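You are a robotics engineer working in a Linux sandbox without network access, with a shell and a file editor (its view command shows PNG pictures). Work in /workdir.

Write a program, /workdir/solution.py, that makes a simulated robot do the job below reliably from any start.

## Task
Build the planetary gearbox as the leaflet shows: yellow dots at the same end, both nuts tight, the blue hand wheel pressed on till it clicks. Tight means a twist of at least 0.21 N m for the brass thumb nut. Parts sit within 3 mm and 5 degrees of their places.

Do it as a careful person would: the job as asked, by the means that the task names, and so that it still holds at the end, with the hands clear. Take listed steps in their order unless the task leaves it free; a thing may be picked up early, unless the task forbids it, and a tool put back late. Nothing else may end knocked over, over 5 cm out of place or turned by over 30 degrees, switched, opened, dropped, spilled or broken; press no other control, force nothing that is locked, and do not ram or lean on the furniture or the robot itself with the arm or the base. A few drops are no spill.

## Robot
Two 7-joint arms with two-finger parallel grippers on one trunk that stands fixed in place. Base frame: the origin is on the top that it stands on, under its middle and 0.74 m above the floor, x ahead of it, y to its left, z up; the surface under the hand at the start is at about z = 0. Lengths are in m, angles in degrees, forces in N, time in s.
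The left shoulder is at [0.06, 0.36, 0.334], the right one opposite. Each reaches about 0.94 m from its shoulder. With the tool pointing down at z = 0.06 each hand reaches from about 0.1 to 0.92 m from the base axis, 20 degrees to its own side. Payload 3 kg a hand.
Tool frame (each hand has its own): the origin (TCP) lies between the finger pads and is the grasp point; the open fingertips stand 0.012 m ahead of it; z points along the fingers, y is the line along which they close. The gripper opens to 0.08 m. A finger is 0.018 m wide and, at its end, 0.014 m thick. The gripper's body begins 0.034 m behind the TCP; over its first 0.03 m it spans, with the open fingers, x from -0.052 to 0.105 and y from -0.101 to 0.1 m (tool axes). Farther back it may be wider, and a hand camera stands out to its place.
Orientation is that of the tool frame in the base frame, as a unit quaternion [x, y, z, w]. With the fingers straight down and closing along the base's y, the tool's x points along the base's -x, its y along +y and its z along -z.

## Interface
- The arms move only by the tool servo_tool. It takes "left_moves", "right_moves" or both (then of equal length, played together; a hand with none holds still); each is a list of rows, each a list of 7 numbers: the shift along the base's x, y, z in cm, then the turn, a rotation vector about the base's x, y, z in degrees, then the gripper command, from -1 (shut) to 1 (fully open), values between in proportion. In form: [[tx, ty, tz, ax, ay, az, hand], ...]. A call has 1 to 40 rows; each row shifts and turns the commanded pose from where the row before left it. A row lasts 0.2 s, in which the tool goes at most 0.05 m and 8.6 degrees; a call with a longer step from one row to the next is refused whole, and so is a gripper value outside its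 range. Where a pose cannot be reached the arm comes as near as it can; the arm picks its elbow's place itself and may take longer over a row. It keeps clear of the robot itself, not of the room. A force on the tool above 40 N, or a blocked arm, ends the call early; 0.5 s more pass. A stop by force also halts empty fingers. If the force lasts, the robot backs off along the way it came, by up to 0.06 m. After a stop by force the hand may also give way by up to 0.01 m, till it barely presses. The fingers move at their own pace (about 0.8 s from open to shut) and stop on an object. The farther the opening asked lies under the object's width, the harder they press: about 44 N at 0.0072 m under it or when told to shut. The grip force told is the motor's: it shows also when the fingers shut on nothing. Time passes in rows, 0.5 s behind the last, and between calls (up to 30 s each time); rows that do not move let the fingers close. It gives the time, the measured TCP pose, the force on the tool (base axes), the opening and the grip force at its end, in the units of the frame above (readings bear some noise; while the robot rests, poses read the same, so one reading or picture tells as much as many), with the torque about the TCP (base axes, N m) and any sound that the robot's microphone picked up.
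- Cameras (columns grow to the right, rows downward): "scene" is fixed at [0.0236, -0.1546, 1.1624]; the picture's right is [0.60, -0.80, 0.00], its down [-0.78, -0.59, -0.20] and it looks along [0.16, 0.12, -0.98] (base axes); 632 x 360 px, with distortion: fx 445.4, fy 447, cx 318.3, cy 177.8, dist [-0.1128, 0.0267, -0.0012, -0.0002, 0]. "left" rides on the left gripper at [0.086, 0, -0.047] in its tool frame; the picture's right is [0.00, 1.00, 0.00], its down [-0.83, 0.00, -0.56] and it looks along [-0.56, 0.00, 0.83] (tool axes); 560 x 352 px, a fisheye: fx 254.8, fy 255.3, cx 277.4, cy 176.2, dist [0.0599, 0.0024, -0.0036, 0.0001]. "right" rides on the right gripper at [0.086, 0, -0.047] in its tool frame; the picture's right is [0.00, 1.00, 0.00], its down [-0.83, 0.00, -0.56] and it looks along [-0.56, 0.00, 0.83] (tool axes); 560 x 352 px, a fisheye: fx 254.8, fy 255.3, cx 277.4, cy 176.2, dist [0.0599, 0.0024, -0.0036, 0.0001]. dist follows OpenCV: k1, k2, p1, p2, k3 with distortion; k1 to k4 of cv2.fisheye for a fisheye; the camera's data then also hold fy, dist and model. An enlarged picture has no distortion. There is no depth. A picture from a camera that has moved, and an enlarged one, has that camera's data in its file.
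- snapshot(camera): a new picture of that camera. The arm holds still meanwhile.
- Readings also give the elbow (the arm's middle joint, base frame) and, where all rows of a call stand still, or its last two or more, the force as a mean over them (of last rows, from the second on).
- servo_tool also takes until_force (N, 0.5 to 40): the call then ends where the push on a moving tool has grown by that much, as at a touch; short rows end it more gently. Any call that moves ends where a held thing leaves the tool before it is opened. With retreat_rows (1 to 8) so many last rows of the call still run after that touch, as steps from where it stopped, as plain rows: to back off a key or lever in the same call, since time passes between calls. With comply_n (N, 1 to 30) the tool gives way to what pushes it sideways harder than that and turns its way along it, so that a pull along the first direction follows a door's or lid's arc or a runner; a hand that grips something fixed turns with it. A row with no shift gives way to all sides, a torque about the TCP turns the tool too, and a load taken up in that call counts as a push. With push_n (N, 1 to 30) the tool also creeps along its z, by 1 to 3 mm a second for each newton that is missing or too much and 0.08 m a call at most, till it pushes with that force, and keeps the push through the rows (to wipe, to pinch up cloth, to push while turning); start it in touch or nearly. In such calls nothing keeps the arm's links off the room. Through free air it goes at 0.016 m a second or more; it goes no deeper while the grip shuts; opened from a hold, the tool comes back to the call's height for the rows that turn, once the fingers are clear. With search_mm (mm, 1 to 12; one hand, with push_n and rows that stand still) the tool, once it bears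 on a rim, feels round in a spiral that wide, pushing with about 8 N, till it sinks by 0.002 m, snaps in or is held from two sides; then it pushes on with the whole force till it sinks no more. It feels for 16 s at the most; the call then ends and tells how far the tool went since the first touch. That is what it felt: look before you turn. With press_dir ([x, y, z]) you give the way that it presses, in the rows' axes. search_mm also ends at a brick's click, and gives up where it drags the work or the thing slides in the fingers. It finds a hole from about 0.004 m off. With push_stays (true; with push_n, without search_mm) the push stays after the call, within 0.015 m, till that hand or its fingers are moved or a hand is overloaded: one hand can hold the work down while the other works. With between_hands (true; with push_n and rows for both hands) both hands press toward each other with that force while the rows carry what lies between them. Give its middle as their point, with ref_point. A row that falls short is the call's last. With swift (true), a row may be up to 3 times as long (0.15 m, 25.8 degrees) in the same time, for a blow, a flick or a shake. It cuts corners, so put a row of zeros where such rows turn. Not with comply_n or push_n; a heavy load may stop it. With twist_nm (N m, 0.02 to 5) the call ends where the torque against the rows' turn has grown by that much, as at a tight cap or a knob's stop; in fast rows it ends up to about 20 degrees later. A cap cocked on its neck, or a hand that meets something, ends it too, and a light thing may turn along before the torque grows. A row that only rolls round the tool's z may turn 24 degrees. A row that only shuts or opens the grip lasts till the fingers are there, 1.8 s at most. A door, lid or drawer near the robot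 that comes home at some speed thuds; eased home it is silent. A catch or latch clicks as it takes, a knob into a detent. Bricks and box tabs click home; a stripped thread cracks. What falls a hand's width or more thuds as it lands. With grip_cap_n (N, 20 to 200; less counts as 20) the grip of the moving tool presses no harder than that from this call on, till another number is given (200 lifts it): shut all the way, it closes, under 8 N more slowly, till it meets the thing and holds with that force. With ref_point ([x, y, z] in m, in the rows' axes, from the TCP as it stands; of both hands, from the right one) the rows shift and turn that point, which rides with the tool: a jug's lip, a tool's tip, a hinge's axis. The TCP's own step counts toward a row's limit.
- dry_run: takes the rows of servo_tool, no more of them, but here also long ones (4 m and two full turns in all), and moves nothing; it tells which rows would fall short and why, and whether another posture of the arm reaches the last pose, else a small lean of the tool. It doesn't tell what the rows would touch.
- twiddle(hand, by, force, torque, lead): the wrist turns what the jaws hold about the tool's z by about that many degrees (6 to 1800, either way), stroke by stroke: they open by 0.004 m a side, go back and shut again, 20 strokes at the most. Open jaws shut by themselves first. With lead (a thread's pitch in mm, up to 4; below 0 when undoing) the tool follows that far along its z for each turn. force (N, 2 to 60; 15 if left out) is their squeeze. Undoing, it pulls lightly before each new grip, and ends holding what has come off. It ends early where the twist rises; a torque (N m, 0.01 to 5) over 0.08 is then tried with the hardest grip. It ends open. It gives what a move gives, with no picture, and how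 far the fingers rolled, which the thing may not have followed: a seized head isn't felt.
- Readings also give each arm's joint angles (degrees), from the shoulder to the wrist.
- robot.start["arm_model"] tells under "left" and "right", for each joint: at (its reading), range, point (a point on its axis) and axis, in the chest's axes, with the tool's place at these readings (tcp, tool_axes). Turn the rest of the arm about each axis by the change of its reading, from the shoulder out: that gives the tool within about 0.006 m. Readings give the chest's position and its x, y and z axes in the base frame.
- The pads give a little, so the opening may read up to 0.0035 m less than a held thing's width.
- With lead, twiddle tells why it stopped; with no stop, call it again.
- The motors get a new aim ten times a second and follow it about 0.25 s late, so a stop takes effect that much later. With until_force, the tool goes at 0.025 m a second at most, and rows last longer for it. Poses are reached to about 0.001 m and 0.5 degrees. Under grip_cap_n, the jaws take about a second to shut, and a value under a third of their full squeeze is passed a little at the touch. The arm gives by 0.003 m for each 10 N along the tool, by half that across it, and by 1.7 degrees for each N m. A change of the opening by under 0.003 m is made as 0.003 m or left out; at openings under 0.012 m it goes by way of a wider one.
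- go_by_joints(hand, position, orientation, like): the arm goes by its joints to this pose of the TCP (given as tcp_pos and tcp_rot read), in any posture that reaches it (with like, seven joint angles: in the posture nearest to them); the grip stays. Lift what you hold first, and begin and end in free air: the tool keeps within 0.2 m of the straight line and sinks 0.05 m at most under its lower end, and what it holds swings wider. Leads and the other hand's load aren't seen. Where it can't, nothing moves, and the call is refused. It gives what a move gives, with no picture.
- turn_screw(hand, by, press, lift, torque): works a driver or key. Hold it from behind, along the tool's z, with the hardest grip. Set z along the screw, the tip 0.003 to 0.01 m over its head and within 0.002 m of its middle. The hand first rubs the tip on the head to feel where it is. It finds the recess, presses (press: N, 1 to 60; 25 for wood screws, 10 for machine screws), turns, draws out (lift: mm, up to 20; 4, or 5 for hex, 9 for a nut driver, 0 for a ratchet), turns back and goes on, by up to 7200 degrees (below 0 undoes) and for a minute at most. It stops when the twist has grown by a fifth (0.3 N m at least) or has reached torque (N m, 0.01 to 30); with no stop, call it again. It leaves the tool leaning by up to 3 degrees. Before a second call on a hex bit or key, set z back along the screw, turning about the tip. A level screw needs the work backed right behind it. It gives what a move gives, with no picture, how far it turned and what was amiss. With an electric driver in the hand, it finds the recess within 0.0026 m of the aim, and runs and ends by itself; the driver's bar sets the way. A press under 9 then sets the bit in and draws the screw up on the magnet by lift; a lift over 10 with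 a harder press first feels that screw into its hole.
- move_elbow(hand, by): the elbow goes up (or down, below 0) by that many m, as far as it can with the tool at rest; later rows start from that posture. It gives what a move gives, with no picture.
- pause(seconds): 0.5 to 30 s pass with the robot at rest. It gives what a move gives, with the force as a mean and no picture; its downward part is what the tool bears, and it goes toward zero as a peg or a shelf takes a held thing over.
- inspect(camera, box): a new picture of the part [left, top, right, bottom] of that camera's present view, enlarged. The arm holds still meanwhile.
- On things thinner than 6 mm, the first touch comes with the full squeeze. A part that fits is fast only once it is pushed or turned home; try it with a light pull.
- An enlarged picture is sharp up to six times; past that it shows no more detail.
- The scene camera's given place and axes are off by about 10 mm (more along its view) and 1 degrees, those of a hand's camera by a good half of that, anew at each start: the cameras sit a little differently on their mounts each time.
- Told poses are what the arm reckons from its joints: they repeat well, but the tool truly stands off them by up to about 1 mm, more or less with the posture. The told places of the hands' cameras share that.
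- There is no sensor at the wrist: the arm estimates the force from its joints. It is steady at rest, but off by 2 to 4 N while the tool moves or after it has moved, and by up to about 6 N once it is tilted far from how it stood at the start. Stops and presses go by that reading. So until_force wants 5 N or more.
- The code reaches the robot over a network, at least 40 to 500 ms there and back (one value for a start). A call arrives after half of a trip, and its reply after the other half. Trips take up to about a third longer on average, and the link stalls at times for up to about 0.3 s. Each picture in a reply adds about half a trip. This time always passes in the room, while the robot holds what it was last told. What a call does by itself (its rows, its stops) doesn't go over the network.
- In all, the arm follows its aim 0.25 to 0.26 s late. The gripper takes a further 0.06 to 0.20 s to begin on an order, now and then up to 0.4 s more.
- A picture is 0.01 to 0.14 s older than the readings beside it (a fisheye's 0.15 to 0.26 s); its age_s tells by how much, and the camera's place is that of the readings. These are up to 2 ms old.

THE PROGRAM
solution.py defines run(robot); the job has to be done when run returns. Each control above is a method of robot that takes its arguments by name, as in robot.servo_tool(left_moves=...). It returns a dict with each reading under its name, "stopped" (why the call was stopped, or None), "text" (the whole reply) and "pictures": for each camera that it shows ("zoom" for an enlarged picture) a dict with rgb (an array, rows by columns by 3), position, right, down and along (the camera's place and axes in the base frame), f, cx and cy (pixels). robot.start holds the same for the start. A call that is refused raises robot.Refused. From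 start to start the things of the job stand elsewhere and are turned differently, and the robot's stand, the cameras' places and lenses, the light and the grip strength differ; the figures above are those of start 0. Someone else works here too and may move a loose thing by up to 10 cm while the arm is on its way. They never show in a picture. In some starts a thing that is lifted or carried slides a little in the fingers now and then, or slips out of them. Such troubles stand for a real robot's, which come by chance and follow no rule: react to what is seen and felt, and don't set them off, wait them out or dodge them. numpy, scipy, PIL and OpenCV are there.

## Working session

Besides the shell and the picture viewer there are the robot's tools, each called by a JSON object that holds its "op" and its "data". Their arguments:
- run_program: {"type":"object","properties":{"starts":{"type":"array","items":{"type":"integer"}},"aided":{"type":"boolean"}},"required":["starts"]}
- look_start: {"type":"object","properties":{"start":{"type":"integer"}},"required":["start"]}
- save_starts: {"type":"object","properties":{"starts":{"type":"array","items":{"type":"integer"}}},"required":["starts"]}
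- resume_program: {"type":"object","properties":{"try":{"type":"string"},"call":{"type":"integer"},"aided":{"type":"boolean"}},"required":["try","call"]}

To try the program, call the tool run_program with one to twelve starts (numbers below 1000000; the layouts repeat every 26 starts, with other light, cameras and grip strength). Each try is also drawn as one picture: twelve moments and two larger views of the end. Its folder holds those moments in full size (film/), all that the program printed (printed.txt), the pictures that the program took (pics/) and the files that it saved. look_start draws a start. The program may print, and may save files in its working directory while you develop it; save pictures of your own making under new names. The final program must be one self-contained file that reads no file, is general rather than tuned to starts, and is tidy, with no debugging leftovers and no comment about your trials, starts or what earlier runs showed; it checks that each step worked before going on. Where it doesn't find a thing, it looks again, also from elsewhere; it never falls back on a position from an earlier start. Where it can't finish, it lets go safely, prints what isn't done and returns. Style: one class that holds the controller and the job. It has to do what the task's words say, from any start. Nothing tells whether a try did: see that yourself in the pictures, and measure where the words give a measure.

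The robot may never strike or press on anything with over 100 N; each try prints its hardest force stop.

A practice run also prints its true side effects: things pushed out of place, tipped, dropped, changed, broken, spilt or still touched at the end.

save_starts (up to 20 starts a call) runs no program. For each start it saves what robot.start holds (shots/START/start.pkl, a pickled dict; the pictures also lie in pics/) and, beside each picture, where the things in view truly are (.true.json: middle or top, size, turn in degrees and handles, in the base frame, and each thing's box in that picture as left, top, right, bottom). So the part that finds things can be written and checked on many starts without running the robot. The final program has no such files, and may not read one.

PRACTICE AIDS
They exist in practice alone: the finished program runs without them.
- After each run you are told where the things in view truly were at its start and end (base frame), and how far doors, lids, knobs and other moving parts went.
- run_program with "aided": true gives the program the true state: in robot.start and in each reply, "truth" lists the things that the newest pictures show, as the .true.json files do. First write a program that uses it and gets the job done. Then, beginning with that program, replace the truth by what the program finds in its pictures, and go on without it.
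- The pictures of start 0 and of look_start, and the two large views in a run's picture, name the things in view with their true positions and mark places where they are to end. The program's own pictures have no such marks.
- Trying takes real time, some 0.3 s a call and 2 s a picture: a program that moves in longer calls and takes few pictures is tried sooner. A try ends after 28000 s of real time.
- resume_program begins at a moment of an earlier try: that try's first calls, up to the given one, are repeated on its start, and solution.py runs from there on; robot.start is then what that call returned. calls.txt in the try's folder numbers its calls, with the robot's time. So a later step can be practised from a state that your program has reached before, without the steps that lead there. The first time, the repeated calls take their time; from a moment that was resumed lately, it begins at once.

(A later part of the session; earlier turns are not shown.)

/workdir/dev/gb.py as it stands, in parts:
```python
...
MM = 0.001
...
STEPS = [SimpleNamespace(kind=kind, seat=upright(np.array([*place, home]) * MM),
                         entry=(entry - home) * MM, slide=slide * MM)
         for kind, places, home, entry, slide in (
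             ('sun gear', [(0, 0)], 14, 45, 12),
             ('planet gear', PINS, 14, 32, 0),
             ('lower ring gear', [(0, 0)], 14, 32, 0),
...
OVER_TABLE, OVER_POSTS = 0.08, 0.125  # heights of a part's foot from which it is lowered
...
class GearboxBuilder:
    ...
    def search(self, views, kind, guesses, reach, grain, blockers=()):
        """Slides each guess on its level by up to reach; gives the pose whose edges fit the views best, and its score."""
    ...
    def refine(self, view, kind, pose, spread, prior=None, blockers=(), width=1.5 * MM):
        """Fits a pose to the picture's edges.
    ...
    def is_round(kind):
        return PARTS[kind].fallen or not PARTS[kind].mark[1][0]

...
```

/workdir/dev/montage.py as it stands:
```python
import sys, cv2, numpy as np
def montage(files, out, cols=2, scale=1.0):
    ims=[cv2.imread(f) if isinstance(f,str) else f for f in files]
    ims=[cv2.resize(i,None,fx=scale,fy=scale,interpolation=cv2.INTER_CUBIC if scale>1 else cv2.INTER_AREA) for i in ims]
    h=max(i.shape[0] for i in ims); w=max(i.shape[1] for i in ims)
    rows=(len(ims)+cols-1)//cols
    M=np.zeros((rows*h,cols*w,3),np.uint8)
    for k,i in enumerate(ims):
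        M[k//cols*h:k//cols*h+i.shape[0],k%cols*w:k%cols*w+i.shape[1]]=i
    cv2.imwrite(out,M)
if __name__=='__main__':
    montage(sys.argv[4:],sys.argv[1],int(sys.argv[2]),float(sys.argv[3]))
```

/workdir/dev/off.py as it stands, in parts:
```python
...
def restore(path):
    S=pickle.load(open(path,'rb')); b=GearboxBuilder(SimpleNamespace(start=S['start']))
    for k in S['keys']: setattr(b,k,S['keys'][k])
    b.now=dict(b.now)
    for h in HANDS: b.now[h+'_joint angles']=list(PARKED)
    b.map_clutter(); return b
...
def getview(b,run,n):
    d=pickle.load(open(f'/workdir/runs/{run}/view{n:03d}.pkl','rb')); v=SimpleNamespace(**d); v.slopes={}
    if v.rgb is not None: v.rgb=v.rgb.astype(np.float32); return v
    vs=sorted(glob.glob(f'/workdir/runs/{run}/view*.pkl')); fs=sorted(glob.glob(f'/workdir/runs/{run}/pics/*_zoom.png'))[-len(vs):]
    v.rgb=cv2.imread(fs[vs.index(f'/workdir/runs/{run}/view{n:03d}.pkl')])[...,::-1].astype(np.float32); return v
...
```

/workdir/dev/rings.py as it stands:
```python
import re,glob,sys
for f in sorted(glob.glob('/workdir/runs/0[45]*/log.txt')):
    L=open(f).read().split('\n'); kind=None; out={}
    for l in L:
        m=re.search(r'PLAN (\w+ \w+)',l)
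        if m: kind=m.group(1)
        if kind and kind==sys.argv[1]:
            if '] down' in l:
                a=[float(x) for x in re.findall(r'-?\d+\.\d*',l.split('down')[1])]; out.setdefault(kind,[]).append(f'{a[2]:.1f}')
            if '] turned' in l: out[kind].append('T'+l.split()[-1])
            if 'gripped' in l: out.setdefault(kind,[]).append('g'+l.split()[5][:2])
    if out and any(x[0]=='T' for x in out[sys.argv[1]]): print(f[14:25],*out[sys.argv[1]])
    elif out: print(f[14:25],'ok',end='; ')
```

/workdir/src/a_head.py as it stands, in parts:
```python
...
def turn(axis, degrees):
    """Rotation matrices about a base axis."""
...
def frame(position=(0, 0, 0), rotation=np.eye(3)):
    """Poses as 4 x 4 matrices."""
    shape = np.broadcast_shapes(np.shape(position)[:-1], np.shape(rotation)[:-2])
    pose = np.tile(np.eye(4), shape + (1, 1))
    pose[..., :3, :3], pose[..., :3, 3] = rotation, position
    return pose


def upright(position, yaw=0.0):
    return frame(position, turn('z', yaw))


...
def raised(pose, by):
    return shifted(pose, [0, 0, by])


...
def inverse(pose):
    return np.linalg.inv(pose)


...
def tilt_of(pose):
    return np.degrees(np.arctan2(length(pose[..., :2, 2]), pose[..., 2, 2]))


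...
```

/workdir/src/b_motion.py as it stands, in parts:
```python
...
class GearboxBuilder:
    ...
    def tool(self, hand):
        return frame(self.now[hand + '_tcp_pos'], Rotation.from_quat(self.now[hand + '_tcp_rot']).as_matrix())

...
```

```bash
cd /workdir; grep -n "PLAN bearing bridge" -A48 runs/056_start86/log.txt | cut -c1-175 | head -60; cat src/g_rescue.py
```

```text
215:[375 612s 794r] PLAN bearing bridge left 9.02 False [ 439.35 -410.92] [  77.   68.  -21.   59.   12.   28. -161.]
216-[381 627s 805r] close bearing bridge [-0.09  0.01  0.  ] 0.95
217-[384 631s 808r] at grip [ 0.44  0.42 -0.49] None
218-[385 632s 809r] gripped 46.3 34.1 [-0.6, 1.4, 1.3]
219-[386 634s 811r] station 1.9 0.0 [  79.   35.  -12.  110.  -18.    7. -145.]
220-[388 637s 814r]   true load [4.05 2.27 0.25] [155.  47.   8.] {'yaw': -85.0, 'tilt': 8, 'foot_top_z': [0.113, 0.141]}
221-[389 637s 816r] in hand 0 [ 0.53  0.1  -0.38 -0.39 -0.29  2.46] 0.59
222-[390 637s 817r] base [-1.18  0.28 -0.03 -0.    0.   -0.03] 1.0
223-[392 640s 821r] above [ 0.09  0.62 32.92 -0.17  0.08 -0.3 ] [-0.1, 0.5, 2.4] [-0.1, 0.11, 0.06] 46.3
224-[393 642s 832r] down [-0.11  0.32 22.92 -0.5   0.18  0.14] [-0.1, 1.4, 4.3] [-0.01, 0.02, -0.18] 46.1
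225-[394 646s 852r] down [-0.31  0.52 18.12 -0.31 -0.1   0.4 ] [-0.1, 2.1, 4.5] [0.01, -0.06, -0.2] 46.1
226-[395 650s 867r] down [-0.41  0.62 16.62 -0.35 -0.09  0.55] [-0.1, 2.3, 5.1] [0.05, -0.03, -0.28] 46.1
227-[397 652s 879r] turned 0.35
228-[398 655s 897r] down [ 0.59  1.02 17.42  0.07  0.21 -0.4 ] [-0.7, 4.2, 5.6] [-0.04, -0.08, -0.06] 46.1
229-[400 657s 909r] turned -0.35
230-[401 661s 926r] down [ 0.79  1.32 17.22  0.09  0.05 -0.29] [-0.6, 3.5, 6.2] [-0.06, -0.05, -0.04] 45.8
231-[403 663s 937r] turned 0.18
232-[404 666s 954r] down [ 0.49  1.12 17.32  0.08 -0.24  0.13] [-1.7, 3.8, 5.8] [-0.04, -0.12, 0.02] 45.8
233-[406 669s 964r] turned -0.18
234-[407 672s 980r] down [ 0.49  1.12 17.22 -0.07 -0.04  0.09] [-1.2, 3.4, 6.3] [0.05, -0.09, 0.0] 45.8
235-[409 674s 991r] turned 0.5
236-[410 678s 1006r] down [ 0.39  1.12 17.32 -0.12 -0.14  0.08] [-0.9, 3.6, 6.3] [-0.01, -0.04, -0.06] 45.8
237-[412 680s 1015r] turned -0.5
238-[413 680s 1021r]   stop: stopped in row 3 (left hand): the held thing left the tool; the commanded pose is now the measu
239-[413 681s 1021r] LOST 0.02
240-[473 776s 1100r] TROUBLE Traceback (most recent call last):
241-  File "/workdir/dev/gb.py", line 2005, in work
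242-    self.build(step)
243-    ~~~~~~~~~~^^^^^^
244-  File "/workdir/dev/dbg.py", line 40, in build
245-    super().build(step); s.save(f's{i+1}')
246-    ~~~~~~~~~~~~~^^^^^^
247-  File "/workdir/dev/gb.py", line 1971, in build
248-    self.fetch(step)
249-    ~~~~~~~~~~^^^^^^
250-  File "/workdir/dev/gb.py", line 1933, in fetch
251-    raise Stuck(f'a {step.kind} was not found')
252-RuntimeError: a bearing bridge was not found
253-

    # ------------------------------------------------------------ fallen parts

    def rests(self, kind, place):
        """The poses in which a part may rest with its middle over a place."""
        poses = []
        for tilt in (0, *PARTS[kind].tilts):
            lying = frame(rotation=turn('y', tilt)) @ frame([0, 0, -PARTS[kind].height / 2])
            lying = raised(lying, -self.columns_of(kind, lying)[:, 3].min())
            poses += list(upright(place, np.arange(0, 360, 12 if tilt % 180 else 360)) @ lying)
        return np.array(poses)

    def place_of(self, part):
        """The point under the middle of a resting part."""
        return np.r_[middle_of(part)[:2], self.columns_of(part.kind, part.pose)[:, 3].min()]

    def odd_places(self, view, kind):
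        """Places on the table and on the base's plate where a view shows something new in the colour of a part."""
        seen, bare = self.table_in(view)
        table = MAP_POINTS[::6, ::6][(seen & ~bare & (self.bare | self.explained(0.018)))[::6, ::6]]
        plate = carry(self.base, lattice(np.arange(-80, 81, 16), np.arange(-48, 49, 16), [PLATE_TOP]) * MM)
        places = np.r_[table, plate[self.sample(seen.astype(np.float32), self.map_cells(plate[None]))[0] > 0.9]]
        middles = places + [0, 0, 0.015]
        free = self.in_sight(middles, self.camera(view)[:3, 3], self.columns()) & (self.column_gap(places[:, None], 0, self.columns()) > 0)
        white, colour = self.table_colour(view, bare), PARTS[kind].tints[0][1]
        return [place for place, middle in zip(places[free], middles[free])
                if min(self.tint_misfit(view, middle + 5 * MM * heading(way), [(3, colour)], white) for way in (0, 90, 180, 270)) < 1.2]

    def spot_fallen(self, view, kind):
        """The places of a view that look most like a part, however it lies."""
        known, shape = self.columns(), 'fallen ' + kind
        fits = [self.search([view], shape, self.rests(shape, place), 0.01, 1.2 * MM, [known[known[:, 4] > 0.015]])
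                for place in self.odd_places(view, kind)]
        fits = [fit for fit in fits if fit.score > 0.3 and self.column_gap(middle_of(fit)[None, None], 0, known)[0] > 0.006]
        return sorted(fits, key=lambda fit: -fit.score)

    def examine(self, kind, place):
        """How the part near a place rests, as close views from unlike sides show it; None where they show none."""
        shape, middle, known, views = 'fallen ' + kind, place + [0, 0, 0.012], self.columns(), []
        for hand in self.hands_for(place):
            if len(views) < 2:
                self.park(self.other(hand))
                self.arms[hand].opening = 0.08
                poses = self.viewpoints(hand, middle, 0.22, (0, 20, -12))
                eyes = (poses @ self.arms[hand].mount)[:, :3, 3]
                poses = poses[self.in_sight(np.tile(middle, (len(eyes), 1)), eyes, known)]
                views += islice(self.views_from(hand, poses, middle, 0.04), 3)
        fit = views and self.search(views, shape, self.rests(shape, place), 0.009, 0.7 * MM, [known[known[:, 4] > 0.015]])
        self.note('examined', kind, place * 1000, len(views), fit and (fit.score, middle_of(fit) * 1000, tilt_of(fit.pose), yaw_of(fit.pose)))
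        return fit if fit and fit.score > 0.4 else None

    def lowest_height(self, lean):
        """The least height of the TCP at which a leaning hand stays off the table."""
        heights = carry(pointing_down([0, 0, 0], 0, lean), self.hand_points(0.0))[:, 2]
        return max(5 * MM - heights[:len(BODY_POINTS)].min(), 2.5 * MM - heights.min())

    def low_grips(self, part, lean):
        """Tool poses on the axes of a fallen part that close across it or from end to end, or nearly so."""
        yaws = np.arange(0, 360, 10.0)
        yaws = yaws[(np.abs((yaws + 45) % 90 - 45) < 25) | (length(part.pose[:2, 2]) < 0.1)]
        tools = pointing_down(carry(part.pose, np.array([[0, 0, PARTS[part.kind].grip[1] * MM]])), yaw_of(part.pose) + yaws, lean)
        tools = shifted(tools, -4 * MM * tools[:, :3, 2])
        tools[:, 2, 3] = max(tools[0, 2, 3], self.place_of(part)[2] + self.lowest_height(lean))
        return inverse(part.pose) @ tools

    def righted(self, kind, grip):
        """The tool pose that sets a gripped part down at the origin as nearly upright as can be, and the tilt left."""
        leans = np.arange(-30, 51, 5.0)
        poses = pointing_down([0, 0, 0], 0, leans) @ inverse(grip)
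        tilts = tilt_of(poses)
        if 180 not in PARTS[kind].tilts:
            tilts = np.minimum(tilts, 180 - tilts)
        k = np.argmin(tilts + np.abs(leans) / 2)
        columns = self.columns_of(kind, poses[k])
        height = max(-columns[:, 3].min(), self.lowest_height(leans[k]))
        return pointing_down([*-columns[0, :2], height], 0, leans[k]), tilts[k]

    def plan_righting(self, part):
        """The best way to take up a fallen part and to set it down again, or None."""
        options = []
        for lean in (45, -30, 30, -15, 15, 0):
            grips = self.low_grips(part, lean)
            for hand in HANDS:
                for k, pick in self.table_stations(hand, part, grips).items():
                    down, tilt = self.righted(part.kind, grips[k])
                    options.append(SimpleNamespace(cost=pick.cost + tilt / 4, part=part, hand=hand, grip=grips[k],
                                                   joints=pick.joints, detour=True, down=down))
        return min(options, key=lambda option: option.cost, default=None)

    def stand_up(self, part, step):
        """Takes a fallen part to free table and turns it toward upright, and tells whether a hand gets at it."""
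        plan = self.plan_righting(part)
        if plan is None:
            return False
        self.note('RIGHTING', plan.hand, plan.cost, tilt_of(part.pose @ plan.grip), tilt_of(plan.down), self.righted(part.kind, plan.grip)[1])
        self.last_seen = [self.place_of(part)]
        self.pick(plan)
        if self.arms[plan.hand].load:
            self.arms[plan.hand].load.pose = inverse(plan.down)
            self.put_aside(plan.hand, step)
        for put in [put for put in self.loose if put.kind == part.kind]:
            self.last_seen = [self.place_of(put)]
            self.forget(put)
        return True

    def look_for(self, step):
        """Looks for the missing parts of a step's kind; tells whether one had to be stood up, and is to be found anew."""
        kind, examined = step.kind, []
        for view in self.look_again(lambda: kind not in self.missing(), self.last_seen):
            sightings = self.spot(view, self.map_table(view), self.missing())
            if self.dropped and 'fallen ' + kind in PARTS:
                standing = [part for part in sightings if part.kind == kind and self.is_new(part)]
                for guess in standing or self.spot_fallen(view, kind)[:6]:
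                    place = guess.pose[:3, 3] if standing else self.place_of(guess)
                    if all(length(place - old) > 0.02 for old in examined):
                        examined.append(place)
                        part = self.examine(kind, place)
                        if part and length(part.pose[:3, 2] - [0, 0, 1]) + abs(part.pose[2, 3]) < 0.005:
                            sightings.append(SimpleNamespace(kind=kind, pose=on_table(part.pose), score=2.0))
                            break
                        if part and self.stand_up(part, step):
                            return True
            self.take_stock(sightings)
        return False
```

```bash
cd /workdir; cat > dev/inhand.py <<'E'
import sys,re; sys.path.insert(0,'/workdir/dev')
from off import *
for f in sorted(glob.glob('/workdir/runs/0[45]*/log.txt')):
    run=f.split('/')[-2]; L=open(f).read().split('\n'); kind=None; step=0
    if int(run[:3]) not in (43,46,48,56): continue
    for i,l in enumerate(L):
        m=re.search(r'saved s(\d+)',l)
        if m: step=int(m.group(1))
        if '] in hand 0 ' in l and step in (4,7,11,14):
            kind=STEPS[step].kind; nh=int(l.split()[0][1:]); tl=[x for x in L[:i] if 'true load' in x][-1]
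            b=restore(f'/workdir/runs/{run}/s{step}.pkl'); v=getview(b,run,nh)
            held=b.base@STEPS[step].seat; held[2,3]=OVER_POSTS
            yaws=np.zeros(1) if b.is_round(kind) else np.arange(-12,13.)
            G=[(f'd{d}',raised(held,-d*MM),d) for d in (0,1.5,3,6)]
            G+=[(f't{a}',v.tool@frame([0,0,.006],turn('y',a))@frame([0,0,-.006])@inverse(v.tool)@held,1) for a in (-8,-4,4,8)]
            R=[]
            for n,g,d in G:
                p=b.search([v],kind,g@upright([0,0,0],yaws),.004,.4*MM).pose
                ft=b.refine(v,kind,p,(.002,.002,.001 if d else .0005,1,1,5 if len(yaws)>1 else .01),prior=g); R.append((n,ft))
            n,best=max(R,key=lambda r:r[1].support)
            tt=re.search(r"'tilt': (\d+)",tl).group(1)
            print(f"{run:13}{kind[:9]:10} tt={tt} {l.split()[-1]} |",' '.join(f'{r[1].support:.2f}' for r in R),'|',n,f'{tilt_of(best.pose):.1f}',((best.pose-held)[:3,3]*1000).round(1),'<<<' if best.support>R[0][1].support+.04 else '',flush=True)
E
OMP_NUM_THREADS=1 python3 dev/inhand.py > /tmp/inhand.txt; wc -l /tmp/inhand.txt; grep -E "<<<|tt=[1-9]" /tmp/inhand.txt; awk '$6<0.68 || $7<0.68' /tmp/inhand.txt | head -30
```

```text
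140 /tmp/inhand.txt
043_start15  upper rin  tt=0 0.73 | 0.73 0.78 0.46 0.37 0.41 0.60 0.56 0.28 | d1.5 0.5 [ 0.1  0.3 -0.2] <<<
043_start23  upper rin  tt=0 0.33 | 0.38 0.32 0.69 0.73 0.41 0.34 0.37 0.37 | d6 0.2 [-0.2  0.7 -6.1] <<<
043_start3   lower rin  tt=1 0.63 | 0.60 0.80 0.83 0.68 0.46 0.60 0.34 0.39 | d3 0.5 [-1.1 -0.6 -2.5] <<<
046_start41  upper rin  tt=0 0.86 | 0.84 0.89 0.61 0.44 0.41 0.71 0.60 0.39 | d1.5 0.2 [-0.6 -0.4 -0.3] <<<
046_start62  lower rin  tt=1 0.41 | 0.37 0.43 0.32 0.37 0.36 0.38 0.32 0.21 | d1.5 0.1 [-0.4  0.9 -1. ] <<<
046_start62  lower rin  tt=0 0.25 | 0.25 0.31 0.33 0.36 0.29 0.27 0.34 0.21 | d6 1.4 [-1.   2.9 -6.9] <<<
046_start68  bearing b  tt=0 0.75 | 0.69 0.74 0.73 0.42 0.43 0.59 0.67 0.48 | d1.5 1.1 [ 0.3  0.3 -0.3] <<<
056_start100 upper rin  tt=0 0.8 | 0.77 0.82 0.45 0.39 0.41 0.55 0.52 0.36 | d1.5 0.4 [-0.5 -0.2  0.4] <<<
056_start102 lower rin  tt=0 0.87 | 0.83 0.88 0.67 0.53 0.37 0.58 0.56 0.46 | d1.5 0.3 [ 0.7 -0.7 -0.2] <<<
056_start102 bearing b  tt=0 0.69 | 0.59 0.72 0.51 0.39 0.37 0.54 0.60 0.32 | d1.5 1.0 [-0.5 -0.1 -0.6] <<<
056_start86  bearing b  tt=8 0.59 | 0.59 0.58 0.59 0.41 0.94 0.72 0.50 0.40 | t-8 8.2 [-0.7  1.1 -1.4] <<<
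056_start93  upper rin  tt=0 0.8 | 0.79 0.83 0.85 0.48 0.51 0.64 0.54 0.32 | d3 0.4 [ 0.7  0.1 -1.1] <<<
056_start99  pin bridg  tt=1 0.7 | 0.70 0.72 0.55 0.30 0.47 0.58 0.54 0.43 | d1.5 0.8 [-1.6  0.9  0.1] 
043_start18  pin bridg  tt=0 0.57 | 0.57 0.45 0.38 0.21 0.30 0.37 0.28 0.25 | d0 0.5 [ 0.1 -0.   0.3] 
043_start23  pin bridg  tt=0 0.66 | 0.67 0.52 0.51 0.29 0.37 0.47 0.32 0.31 | d0 0.3 [-0.1  0.4 -0.2] 
043_start23  upper rin  tt=0 0.33 | 0.38 0.32 0.69 0.73 0.41 0.34 0.37 0.37 | d6 0.2 [-0.2  0.7 -6.1] <<<
043_start25  pin bridg  tt=0 0.68 | 0.66 0.68 0.47 0.27 0.35 0.43 0.37 0.44 | d1.5 0.3 [-0.4 -1.   0.4] 
043_start3   lower rin  tt=1 0.63 | 0.60 0.80 0.83 0.68 0.46 0.60 0.34 0.39 | d3 0.5 [-1.1 -0.6 -2.5] <<<
043_start4   pin bridg  tt=0 0.6 | 0.60 0.61 0.41 0.20 0.24 0.33 0.31 0.25 | d1.5 0.6 [0.4 0.1 0.5] 
046_start41  pin bridg  tt=0 0.69 | 0.66 0.67 0.40 0.25 0.40 0.54 0.39 0.35 | d1.5 0.5 [0.  0.7 0.5] 
046_start57  pin bridg  tt=0 0.62 | 0.63 0.60 0.44 0.23 0.40 0.45 0.39 0.28 | d0 0.5 [-0.1  0.3 -0.2] 
046_start62  lower rin  tt=1 0.41 | 0.37 0.43 0.32 0.37 0.36 0.38 0.32 0.21 | d1.5 0.1 [-0.4  0.9 -1. ] <<<
046_start62  lower rin  tt=0 0.25 | 0.25 0.31 0.33 0.36 0.29 0.27 0.34 0.21 | d6 1.4 [-1.   2.9 -6.9] <<<
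046_start62  pin bridg  tt=0 0.63 | 0.63 0.61 0.47 0.25 0.36 0.39 0.46 0.37 | d0 0.4 [0.9 0.3 0.2] 
056_start102 bearing b  tt=0 0.69 | 0.59 0.72 0.51 0.39 0.37 0.54 0.60 0.32 | d1.5 1.0 [-0.5 -0.1 -0.6] <<<
056_start86  bearing b  tt=8 0.59 | 0.59 0.58 0.59 0.41 0.94 0.72 0.50 0.40 | t-8 8.2 [-0.7  1.1 -1.4] <<<
056_start95  pin bridg  tt=0 0.58 | 0.58 0.58 0.23 0.20 0.28 0.28 0.27 0.20 | d1.5 0.8 [0.2 0.1 0.3] 
056_start95  bearing b  tt=0 0.68 | 0.67 0.70 0.66 0.41 0.41 0.52 0.66 0.41 | d1.5 1.2 [ 0.1  0.6 -0.7] 
```

```bash
cd /workdir; for k in "pin bridge" "bearing bridge" "ball bearing" "hand wheel" "sun gear"; do echo "== $k"; python3 dev/rings.py "$k" | sed 's/[0-9]*_start[0-9/]* ok; //g'; done; grep -c aside runs/0[45]*/log.txt | grep -v ":0"; echo; grep -n "screwing" runs/056_start81/log.txt | cut -c1-150; tail -n 45 runs/056_start81/log.txt | cut -c1-170
```

```text
== pin bridge
043_start25 g28 29.8 28.6 T0.35 9.6 0.6
046_start73 g27 47.6 41.3 33.7 24.3 17.9 13.2 11.5 8.1 6.7 T0.35 3.7 0.8
048_start45 g37 53.1 33.6 16.2 10.3 7.8 5.2 4.5 T0.35 4.8 3.2 2.1 T-0.35 1.9 1.9 T0.18 1.4 1.1
056_start97 g29 52.6 10.3 2.9 1.9 T0.35 0.5
056_start99 g45 52.6 26.5 26.5 T0.35 26.1 26.0 T-0.35 26.4 26.3 T0.18 26.2 T-0.18 26.5 T0.5 26.5 T-0.5 g44 52.0 45.6 45.3 T0.35 45.4 45.3 T-0.35 45.5 T0.18 45.6 T-0.18 45.7 T0.5 45.3 T-0.5 g45 53.4 45.1 44.9 T0.35 45.0 T-0.35 45.0 30.0 26.2 26.0 T0.18 25.9 T-0.18 25.8 T0.5 25.9 T-0.5 g45 52.7 25.9 25.9 T0.35 25.8 T-0.35 26.2 T0.18 25.9 25.7 T-0.18 25.7 T0.5 25.8 T-0.5 g45 53.2 27.0 26.8 T0.35 26.8 T-0.35 26.4 26.4 T0.18 26.5 T-0.18 26.7 T0.5 26.5 T-0.5 g45 52.6 41.8 26.1 26.1 T0.35 25.9 25.9 T-0.35 25.9 T0.18 25.9 T-0.18 25.8 T0.5 25.8 T-0.5 g44 52.6 47.0 45.2 44.9 T0.35 25.7 25.4 T-0.35 25.6 T0.18 25.6 T-0.18 25.6 T0.5 25.4 T-0.5 g45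 52.1 25.7 25.5 T0.35 25.6 T-0.35 25.6 T0.18 25.7 T-0.18 25.8 T0.5 25.9 T-0.5
== bearing bridge
043_start17 g40 26.2 26.2 12.7 T0.35 15.0 T-0.35 14.5 12.7 12.7 T0.18 12.6 T-0.18 12.6 T0.5
043_start25 g28 16.5 9.0 3.5 3.2 T0.35 3.4 3.4 T-0.35 3.3 3.3 T0.18 0.2
056_start86 g34 22.9 18.1 16.6 T0.35 17.4 T-0.35 17.2 T0.18 17.3 T-0.18 17.2 T0.5 17.3 T-0.5
== ball bearing
043_start18 g27 23.6 16.0 11.8 7.3 5.3 3.5 2.8 T0.35 4.6 1.2
== hand wheel
048_start52 g30 11.2 10.1 T0.35
== sun gear
runs/048_start37/log.txt:1
runs/048_start48/log.txt:1
runs/056_start93/log.txt:1
runs/056_start99/log.txt:1

298:[541 856s 1157r] screwing left 1.46 [  8.  63.  73. 127. -93.  33.  29.]
301:[551 875s 1172r] screwing left 1.48 [ 32.  30.  51. 132.   7.   9. -61.]
[950 1402s 3945r]   released 10.0 0.16 0.04
[954 1406s 3968r]   released 20.0 0.1 -0.13
[957 1410s 3978r]   released 25.0 0.11 -0.03
[960 1414s 3994r] twists [ 0.04 -0.13 -0.03] [-0.04  0.06  0.16 -0.11  0.1   0.11  0.03  0.01]
[960 1414s 3994r] stroke 1035 [ 18.  53.  60. 124. -38.  24. -50.] [ 0.52 -0.93  5.51  9.18  0.02 16.28] [1.8, -2.7, 1.0] [-0.24, 0.01, 0.01] 26.5
[970 1427s 4068r] twists [] [ 0.01 -0.03  0.06  0.08  0.1   0.01  0.12  0.05]
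[970 1427s 4068r] stroke 1070 [ 18.  54.  60. 124. -39.  24. -49.] [ 0.22 -1.13  5.51  9.1  -0.06 16.38] [0.6, -3.3, 0.9] [-0.3, -0.1, 0.05] 26.5
[981 1442s 4155r]   released 35.0 0.16 0.02
[982 1443s 4159r] twists [0.02] [-0.05  0.09  0.09 -0.02  0.08 -0.01  0.08  0.16]
[982 1443s 4159r] stroke 1105 [ 18.  54.  60. 124. -39.  24. -49.] [ 0.12 -1.63  4.51  9.48  0.17 16.2 ] [-0.1, 0.9, 1.5] [-0.16, 0.0, 0.15] 26.9
[988 1452s 4207r]   released 10.0 0.2 0.01
[991 1456s 4228r]   released 15.0 0.12 -0.01
[995 1460s 4257r]   released 25.0 0.09 0.04
[998 1464s 4286r]   released 30.0 0.1 0.03
[1001 1469s 4317r]   released 35.0 0.14 0.03
[1002 1470s 4320r] twists [ 0.01 -0.01  0.04  0.03  0.03] [-0.11 -0.02  0.2   0.12  0.05  0.09  0.1   0.14]
[1002 1470s 4320r] stroke 1140 [ 18.  54.  61. 124. -40.  24. -49.] [ 0.62 -1.03  5.01  9.31  0.06 16.36] [-0.5, 1.0, 0.1] [-0.27, 0.08, 0.11] 26.9
[1008 1478s 4367r]   released 10.0 0.2 -0.03
[1012 1483s 4397r]   released 20.0 0.19 0.01
[1016 1488s 4426r]   released 30.0 0.23 0.26
[1018 1490s 4445r] twists [-0.03  0.01  0.26] [ 0.1  -0.01  0.2   0.11  0.19  0.09  0.23  0.12]
[1018 1490s 4445r] stroke 1174 [ 17.  55.  61. 124. -41.  24. -48.] [ 0.82 -0.73  5.01  9.31  0.06 16.36] [2.8, -1.5, 0.6] [-0.23, 0.07, 0.12] 26.9
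[1028 1503s 4523r] TROUBLE Traceback (most recent call last):
  File "/workdir/dev/gb.py", line 2005, in work
    self.build(step)
    ~~~~~~~~~~^^^^^^
  File "/workdir/dev/dbg.py", line 40, in build
    super().build(step); s.save(f's{i+1}')
    ~~~~~~~~~~~~~^^^^^^
  File "/workdir/dev/gb.py", line 1974, in build
    self.fasten(step)
    ~~~~~~~~~~~^^^^^^
  File "/workdir/dev/gb.py", line 1724, in fasten
    tight = self.screw_down(hand, station)
  File "/workdir/dev/gb.py", line 1695, in screw_down
    if self.tighten(hand, high - low):
       ~~~~~~~~~~~~^^^^^^^^^^^^^^^^^^
  File "/workdir/dev/gb.py", line 1662, in tighten
    self.note('  released', turned, readings[-1], twists[-1])
    ~~~~~~~~~^^^^^^^^^^^^^^^^^^^^^^^^^^^^^^^^^^^^^^^^^^^^^^^^
  File "/workdir/dev/dbg.py", line 29, in note
    if time.time()-s.t0>getattr(s,'limit',3300) and not getattr(s,'over',0): s.over=1; raise Stuck('dev time limit')
                                                                                       ^^^^^^^^^^^^^^^^^^^^^^^^^^^^^
RuntimeError: dev time limit
```

```bash
cd /workdir; sed -n 286,345p runs/056_start81/log.txt | cut -c1-200; grep -h "swing" runs/04[368]*/log.txt runs/056*/log.txt | awk '{printf "%s..%s ", $5,$6}'
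```

```text
[522 831s 1108r] station 2.97 0.0 [ 27.  34.  55. 129.   2.  18. 109.]
REFUSED go_by_joints [ 22.  30.  61. 129.   4.  23. 109.] it found no way there; nothing moved
REFUSED go_by_joints [ 22.  30.  61. 129.   4.  23. 109.] it found no way there; nothing moved
REFUSED go_by_joints [ 22.  30.  61. 129.   4.  23. 109.] it found no way there; nothing moved
[524 834s 1111r] station 3.02 0.0 [ 25.  36.  58. 127. -95.  28. -97.]
REFUSED go_by_joints [  21.   31.   63.  129.  -86.   28. -103.] it found no way there; nothing moved
[533 847s 1124r] in hand 0 [ 0.23 -0.05  0.34 -0.16  0.26  0.  ] 0.88
[534 847s 1125r] base [-0.44 -0.61  0.05  0.    0.    0.02] 0.99
[536 849s 1126r] above [-0.39  0.2  22.94  0.17 -0.15 -0.04] [0.5, 1.0, 0.3] [-0.32, 0.0, -0.05] 26.9
[537 851s 1133r] down [-0.09  0.   11.54  0.17 -0.15 -0.04] [-0.6, 0.8, 0.6] [-0.26, 0.08, 0.03] 26.9
[538 853s 1145r] down [ 0.01 -0.3   7.74  0.08 -0.09 -0.06] [0.1, 1.3, 5.6] [-0.35, 0.04, 0.13] 26.9
[541 856s 1156r] seated [ 0.37 -0.16  8.12  0.02  0.35  0.  ] 0.93
[541 856s 1157r] screwing left 1.46 [  8.  63.  73. 127. -93.  33.  29.]
[546 865s 1164r] base [ 0.67  0.03  0.05  0.   -0.01 -0.1 ] 0.32
[551 875s 1172r] base found [ 114.88 -160.01    0.  ] -99.62
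[551 875s 1172r] screwing left 1.48 [ 32.  30.  51. 132.   7.   9. -61.]
[556 884s 1180r] base [ 0.5  -1.23  0.01  0.   -0.   -0.17] 0.59
[561 890s 1193r] on nut [-0.28 -0.13  8.01  0.13  0.04  0.03] [-1.4, 1.5, 6.2] [-0.1, 0.12, 0.15] 26.5
[561 890s 1193r] swing -20.0 16.0 2304.0
[562 891s 1200r] stroke 20 [ 29.  41.  52. 126.  -4.  20. -74.] [-0.28 -0.03  7.91 10.23 -0.07 17.2 ] [-2.2, 1.6, 7.3] [-0.18, 0.01, 0.12] 26.5
[564 896s 1218r] stroke 56 [ 28.  42.  53. 126.  -7.  20. -73.] [-0.18  0.17  8.11 10.43 -0.03 17.52] [-2.3, 1.0, 0.7] [0.02, 0.15, 0.04] 26.5
[566 901s 1238r] stroke 92 [ 28.  41.  52. 126.  -6.  19. -73.] [-0.58  0.07  8.11  9.71 -0.22 17.45] [-1.3, -1.9, -0.4] [-0.21, 0.14, -0.06] 26.9
[568 904s 1268r]   stop: stopped in row 5 (left hand): the torque grew by the amount asked; the commanded pose is now th
[568 906s 1268r] stroke 127 [ 28.  42.  53. 127.  -8.  18. -70.] [-0.18  0.27  7.81  8.89 -0.18 15.83] [-0.2, 0.9, 0.1] [-0.19, 0.19, 0.1] 27.2
[577 918s 1368r]   released 25.0 0.21 0.32
[580 922s 1392r]   released 30.0 0.26 0.0
[582 924s 1409r] twists [0.32 0.  ] [0.13 0.06 0.07 0.04 0.12 0.21 0.26 0.06]
[582 924s 1409r] stroke 161 [ 27.  42.  53. 126. -10.  19. -69.] [-0.38  0.07  7.91  9.54  0.14 16.42] [-1.2, 1.6, 0.9] [-0.09, -0.06, 0.06] 26.9
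[592 938s 1474r]   released 30.0 0.16 0.04
[594 940s 1485r] twists [0.04] [ 0.07  0.07 -0.01  0.03  0.03  0.01  0.16  0.01]
[594 940s 1485r] stroke 196 [ 27.  42.  53. 126. -10.  19. -69.] [-0.38  0.27  7.51  9.44  0.27 16.22] [-1.4, 0.0, 0.3] [0.04, 0.19, 0.01] 26.5
[605 955s 1563r]   released 35.0 0.23 0.01
[606 956s 1567r] twists [0.01] [0.03 0.05 0.06 0.01 0.09 0.03 0.07 0.23]
[606 956s 1567r] stroke 231 [ 26.  43.  54. 126. -12.  19. -68.] [-0.98 -0.03  7.31  9.49  0.05 16.05] [-0.6, 0.0, 0.2] [-0.15, 0.02, 0.25] 26.5
[615 968s 1628r]   released 25.0 0.05 0.0
[619 973s 1660r]   released 35.0 0.03 0.01
[620 974s 1664r] twists [0.   0.01] [ 0.    0.04  0.    0.   -0.16  0.05 -0.05  0.03]
[620 974s 1664r] stroke 266 [ 26.  43.  54. 126. -14.  19. -66.] [-0.28  0.67  7.01  9.61  0.2  16.28] [-0.8, 2.1, 2.0] [-0.1, 0.08, 0.01] 26.5
[631 989s 1745r]   released 35.0 0.12 0.02
[632 990s 1751r] twists [0.02] [-0.07  0.03 -0.04  0.07  0.05 -0.01 -0.01  0.12]
[632 990s 1751r] stroke 301 [ 25.  44.  54. 126. -16.  19. -65.] [-0.48  0.67  7.31  9.51  0.15 16.31] [-1.9, 2.3, 0.1] [-0.09, 0.21, 0.16] 26.5
[639 999s 1796r]   released 15.0 0.14 0.16
[642 1003s 1821r]   released 20.0 0.14 0.17
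[645 1006s 1838r]   released 25.0 0.05 0.06
[648 1010s 1856r]   released 30.0 0.2 0.17
[650 1012s 1870r] twists [0.16 0.17 0.06 0.17] [-0.24 -0.09 -0.15  0.14  0.14  0.05  0.2  -0.1 ]
[650 1012s 1870r] stroke 336 [ 26.  44.  54. 126. -15.  19. -66.] [-0.88  0.47  6.81  9.36  0.32 16.51] [-1.3, 1.3, 1.4] [-0.04, 0.14, -0.1] 26.5
[655 1020s 1898r]   released 5.0 0.12 0.05
[658 1024s 1920r]   released 10.0 0.08 -0.01
[664 1031s 1970r]   released 30.0 0.08 0.03
[667 1035s 1988r]   released 35.0 0.12 0.03
[668 1036s 1993r] twists [ 0.05 -0.01  0.03  0.03] [-0.14  0.12  0.08 -0.07 -0.02 -0.04  0.08  0.12]
[668 1036s 1993r] stroke 371 [ 25.  44.  54. 126. -16.  20. -65.] [-0.88  0.27  6.91  9.73  0.35 16.52] [-2.5, 3.1, 0.7] [-0.15, 0.16, 0.02] 26.5
[677 1048s 2054r]   released 25.0 0.13 0.19
[680 1052s 2081r] twists [0.19] [-0.08  0.    0.06 -0.02 -0.12  0.13 -0.03 -0.06]
[680 1052s 2081r] stroke 406 [ 24.  45.  55. 126. -18.  20. -64.] [-0.88  0.17  6.41  9.66 -0.07 16.49] [-3.6, 4.0, 0.4] [-0.09, 0.13, -0.06] 26.5
[686 1060s 2120r]   released 10.0 0.08 0.06
[690 1065s 2153r]   released 20.0 0.05 -0.01
[693 1069s 2172r]   released 25.0 0.0 -0.09
[696 1073s 2191r]   released 30.0 0.09 0.05
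-170.0..94.0 -68.0..60.0 -156.0..108.0 -112.0..152.0 -178.0..86.0 -162.0..102.0 -118.0..146.0 -240.0..24.0 -20.0..16.0 -200.0..64.0 -156.0..108.0 -144.0..120.0 -162.0..102.0 -160.0..104.0 -60.0..204.0 -76.0..188.0 -156.0..108.0 -110.0..154.0 -132.0..132.0 -4.0..248.0 -4.0..248.0 -4.0..248.0 -56.0..208.0 -74.0..190.0 -152.0..112.0 -140.0..124.0 -154.0..110.0 -162.0..102.0 -158.0..106.0 -4.0..248.0 -40.0..224.0 -88.0..52.0 -4.0..248.0 -158.0..106.0 -162.0..102.0 -158.0..106.0 -156.0..108.0 -144.0..120.0 -154.0..110.0 -144.0..120.0 -66.0..198.0 -114.0..150.0 -156.0..108.0 -146.0..118.0 -20.0..16.0 -64.0..200.0 -76.0..188.0 -152.0..112.0 -144.0..120.0 -174.0..90.0 -152.0..112.0 
```

```bash
cd /workdir; for r in runs/04[68]* runs/056*; do echo "== $r $(grep -h 'swing' $r/log.txt | awk '{printf "%s..%s ", $5,$6}')"; grep -E "twists|stroke" $r/log.txt | awk '/stroke/{s=$5} /twists/{sub(/^\[[0-9]+ [0-9]+s [0-9]+r\] /,""); sub(/\] \[.*/,"]"); printf "%s: %s; ", s, $0}' | cut -c1-330; echo; done 2>/dev/null | grep -v "^$" | grep -v "start81" | head -70; grep -A12 "on nut" runs/043_start3/log.txt | head -0; grep -E "twists" runs/043_start3/log.txt | cut -c1-200 | tail -8
```

```text
== runs/046_start41 -60.0..204.0 -76.0..188.0 
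2164: twists OK [0.15 0.24 0.25]; 2118: twists []; 2197: twists OK [0.39 0.21 0.16 0.23]; 
== runs/046_start57 
== runs/046_start58 -156.0..108.0 -110.0..154.0 
1191: twists []; 2178: twists OK [0.31 0.17 0.14 0.13 0.16 0.34]; 2197: twists OK [0.3  0.25]; 
== runs/046_start59 
== runs/046_start62 -132.0..132.0 -4.0..248.0 
21: twists []; 2135: twists OK [0.25 0.21 0.24]; 2197: twists [0.3  0.19 0.19 0.16 0.04 0.19 0.14 0.11 0.16]; 2327: twists OK [0.29 0.18 0.18 0.21 0.29]; 
== runs/046_start66 -4.0..248.0 -4.0..248.0 
1916: twists [-0.02]; 2191: twists OK [0.25 0.14 0.18 0.14 0.14 0.14 0.25]; 2198: twists OK [0.19 0.24 0.09 0.29]; 
== runs/046_start68 -56.0..208.0 -74.0..190.0 
2186: twists OK [0.15 0.5  0.17 0.3 ]; 2187: twists OK [0.23 0.28]; 
== runs/046_start69 -152.0..112.0 -140.0..124.0 
2179: twists OK [0.17 0.29 0.49]; 2178: twists OK [0.19 0.18 0.24 0.35]; 
== runs/046_start73 -154.0..110.0 -162.0..102.0 
202: twists [-0.01  0.  ]; 2172: twists OK [0.19 0.1  0.28 0.23]; 105: twists []; 2203: twists OK [ 0.19  0.22  0.15  0.09 -0.07  0.08  0.12  0.21  0.21  0.    0.08  0.32  0.03  0.17  0.13  0.32]; 
== runs/048_start31 -158.0..106.0 -4.0..248.0 
2197: twists OK [0.31 0.26]; 2216: twists [0.2  0.13 0.2  0.19 0.11 0.19]; 2216: twists OK [0.1  0.18 0.14 0.19 0.05 0.22 0.21 0.24]; 
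== runs/048_start33 -40.0..224.0 -88.0..52.0 
2197: twists [0.22 0.15 0.16 0.35 0.16 0.19 0.03 0.19 0.2  0.19 0.21 0.02 0.08 0.18 0.19]; 2316: twists OK [0.02 0.35 0.13 0.12 0.07 0.01 0.27]; 1069: twists [0.01 0.  ]; 2192: twists OK [0.07 0.17 0.24 0.17 0.21 0.16 0.23]; 
== runs/048_start37 -4.0..248.0 -158.0..106.0 
2162: twists OK [0.13 0.12 0.16 0.15 0.19 0.36 0.35]; 1310: twists [ 0.18 -0.01 -0.01 -0.03]; 2172: twists OK [0.21 0.2  0.29 0.31]; 
== runs/048_start38 -162.0..102.0 -158.0..106.0 
538: twists []; 2185: twists OK [0.28 0.34]; 98: twists [0. 0.]; 1825: twists [-0.02]; 2202: twists OK [0.21 0.27 0.45]; 
== runs/048_start45 
== runs/048_start48 
== runs/048_start50 -156.0..108.0 -144.0..120.0 
2178: twists OK [ 0.23  0.    0.19  0.16  0.19  0.1   0.06 -0.04 -0.07  0.17  0.26]; 2170: twists []; 2213: twists OK [0.11 0.2  0.21 0.11 0.05 0.25 0.2  0.29]; 
== runs/048_start52 -154.0..110.0 -144.0..120.0 
2189: twists OK [0.13 0.22 0.23]; 2174: twists OK [0.28 0.41]; 
== runs/048_start65 
== runs/056_start100 -66.0..198.0 -114.0..150.0 
2179: twists OK [0.05 0.22 0.26 0.42]; 87: twists [0.01]; 2185: twists OK [0.04 0.27 0.15 0.29]; 
== runs/056_start102 -156.0..108.0 -146.0..118.0 
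1883: twists []; 2211: twists OK [0.23 0.36]; 2051: twists [ 0.11 -0.03  0.06  0.08  0.05]; 2191: twists OK [0.18 0.38 0.32]; 
127: twists [0.32 0.  ]; 161: twists [0.04]; 196: twists [0.01]; 231: twists [0.   0.01]; 266: twists [0.02]; 301: twists [0.16 0.17 0.06 0.17]; 336: twists [ 0.05 -0.01  0.03  0.03]; 371: twists [0.19]; 406: twists [ 0.06 -0.01 -0.09  0.05 -0.02]; 441: twists []; 476: twists [ 0.09 -0.01  0.    0.07]; 511: twists [0.08 0.11 0.0
== runs/056_start86 
== runs/056_start93 -64.0..200.0 -76.0..188.0 
1986: twists [0.01]; 2187: twists OK [0.01 0.22 0.25 0.25]; 188: twists [0.01 0.01 0.  ]; 1762: twists [-0.03  0.01]; 2186: twists OK [0.27 0.22 0.19 0.26]; 
== runs/056_start95 -152.0..112.0 -144.0..120.0 
2199: twists OK [0.25 0.28]; 2200: twists OK [0.28 0.26]; 
== runs/056_start96 
== runs/056_start97 -174.0..90.0 -152.0..112.0 
1692: twists [ 0.02 -0.02  0.02]; 2239: twists OK [0.26 0.17 0.17 0.32]; 1209: twists []; 2205: twists OK [ 0.1   0.11  0.2   0.2   0.18  0.09 -0.02  0.02  0.21  0.12  0.26  0.14  0.01  0.23]; 
== runs/056_start99 
[661 1168s 2213r] twists OK [0.29 0.24] [-0.14  0.2   0.07  0.18  0.07 -0.04 -0.07 -0.04] [26.6 26.6 26.6 26.6 26.6 26.6 26.3]
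[767 1338s 2613r] twists OK [ 0.1   0.2   0.22  0.18  0.14  0.24  0.11  0.18 -0.02  0.04  0.2   0.28] [-0.17 -0.07 -0.06  0.01 -0.01  0.09  0.1  -0.05 -0.07  0.09 -0.24 -0.17 -0.02  0.14  0.06  0.11 -
```

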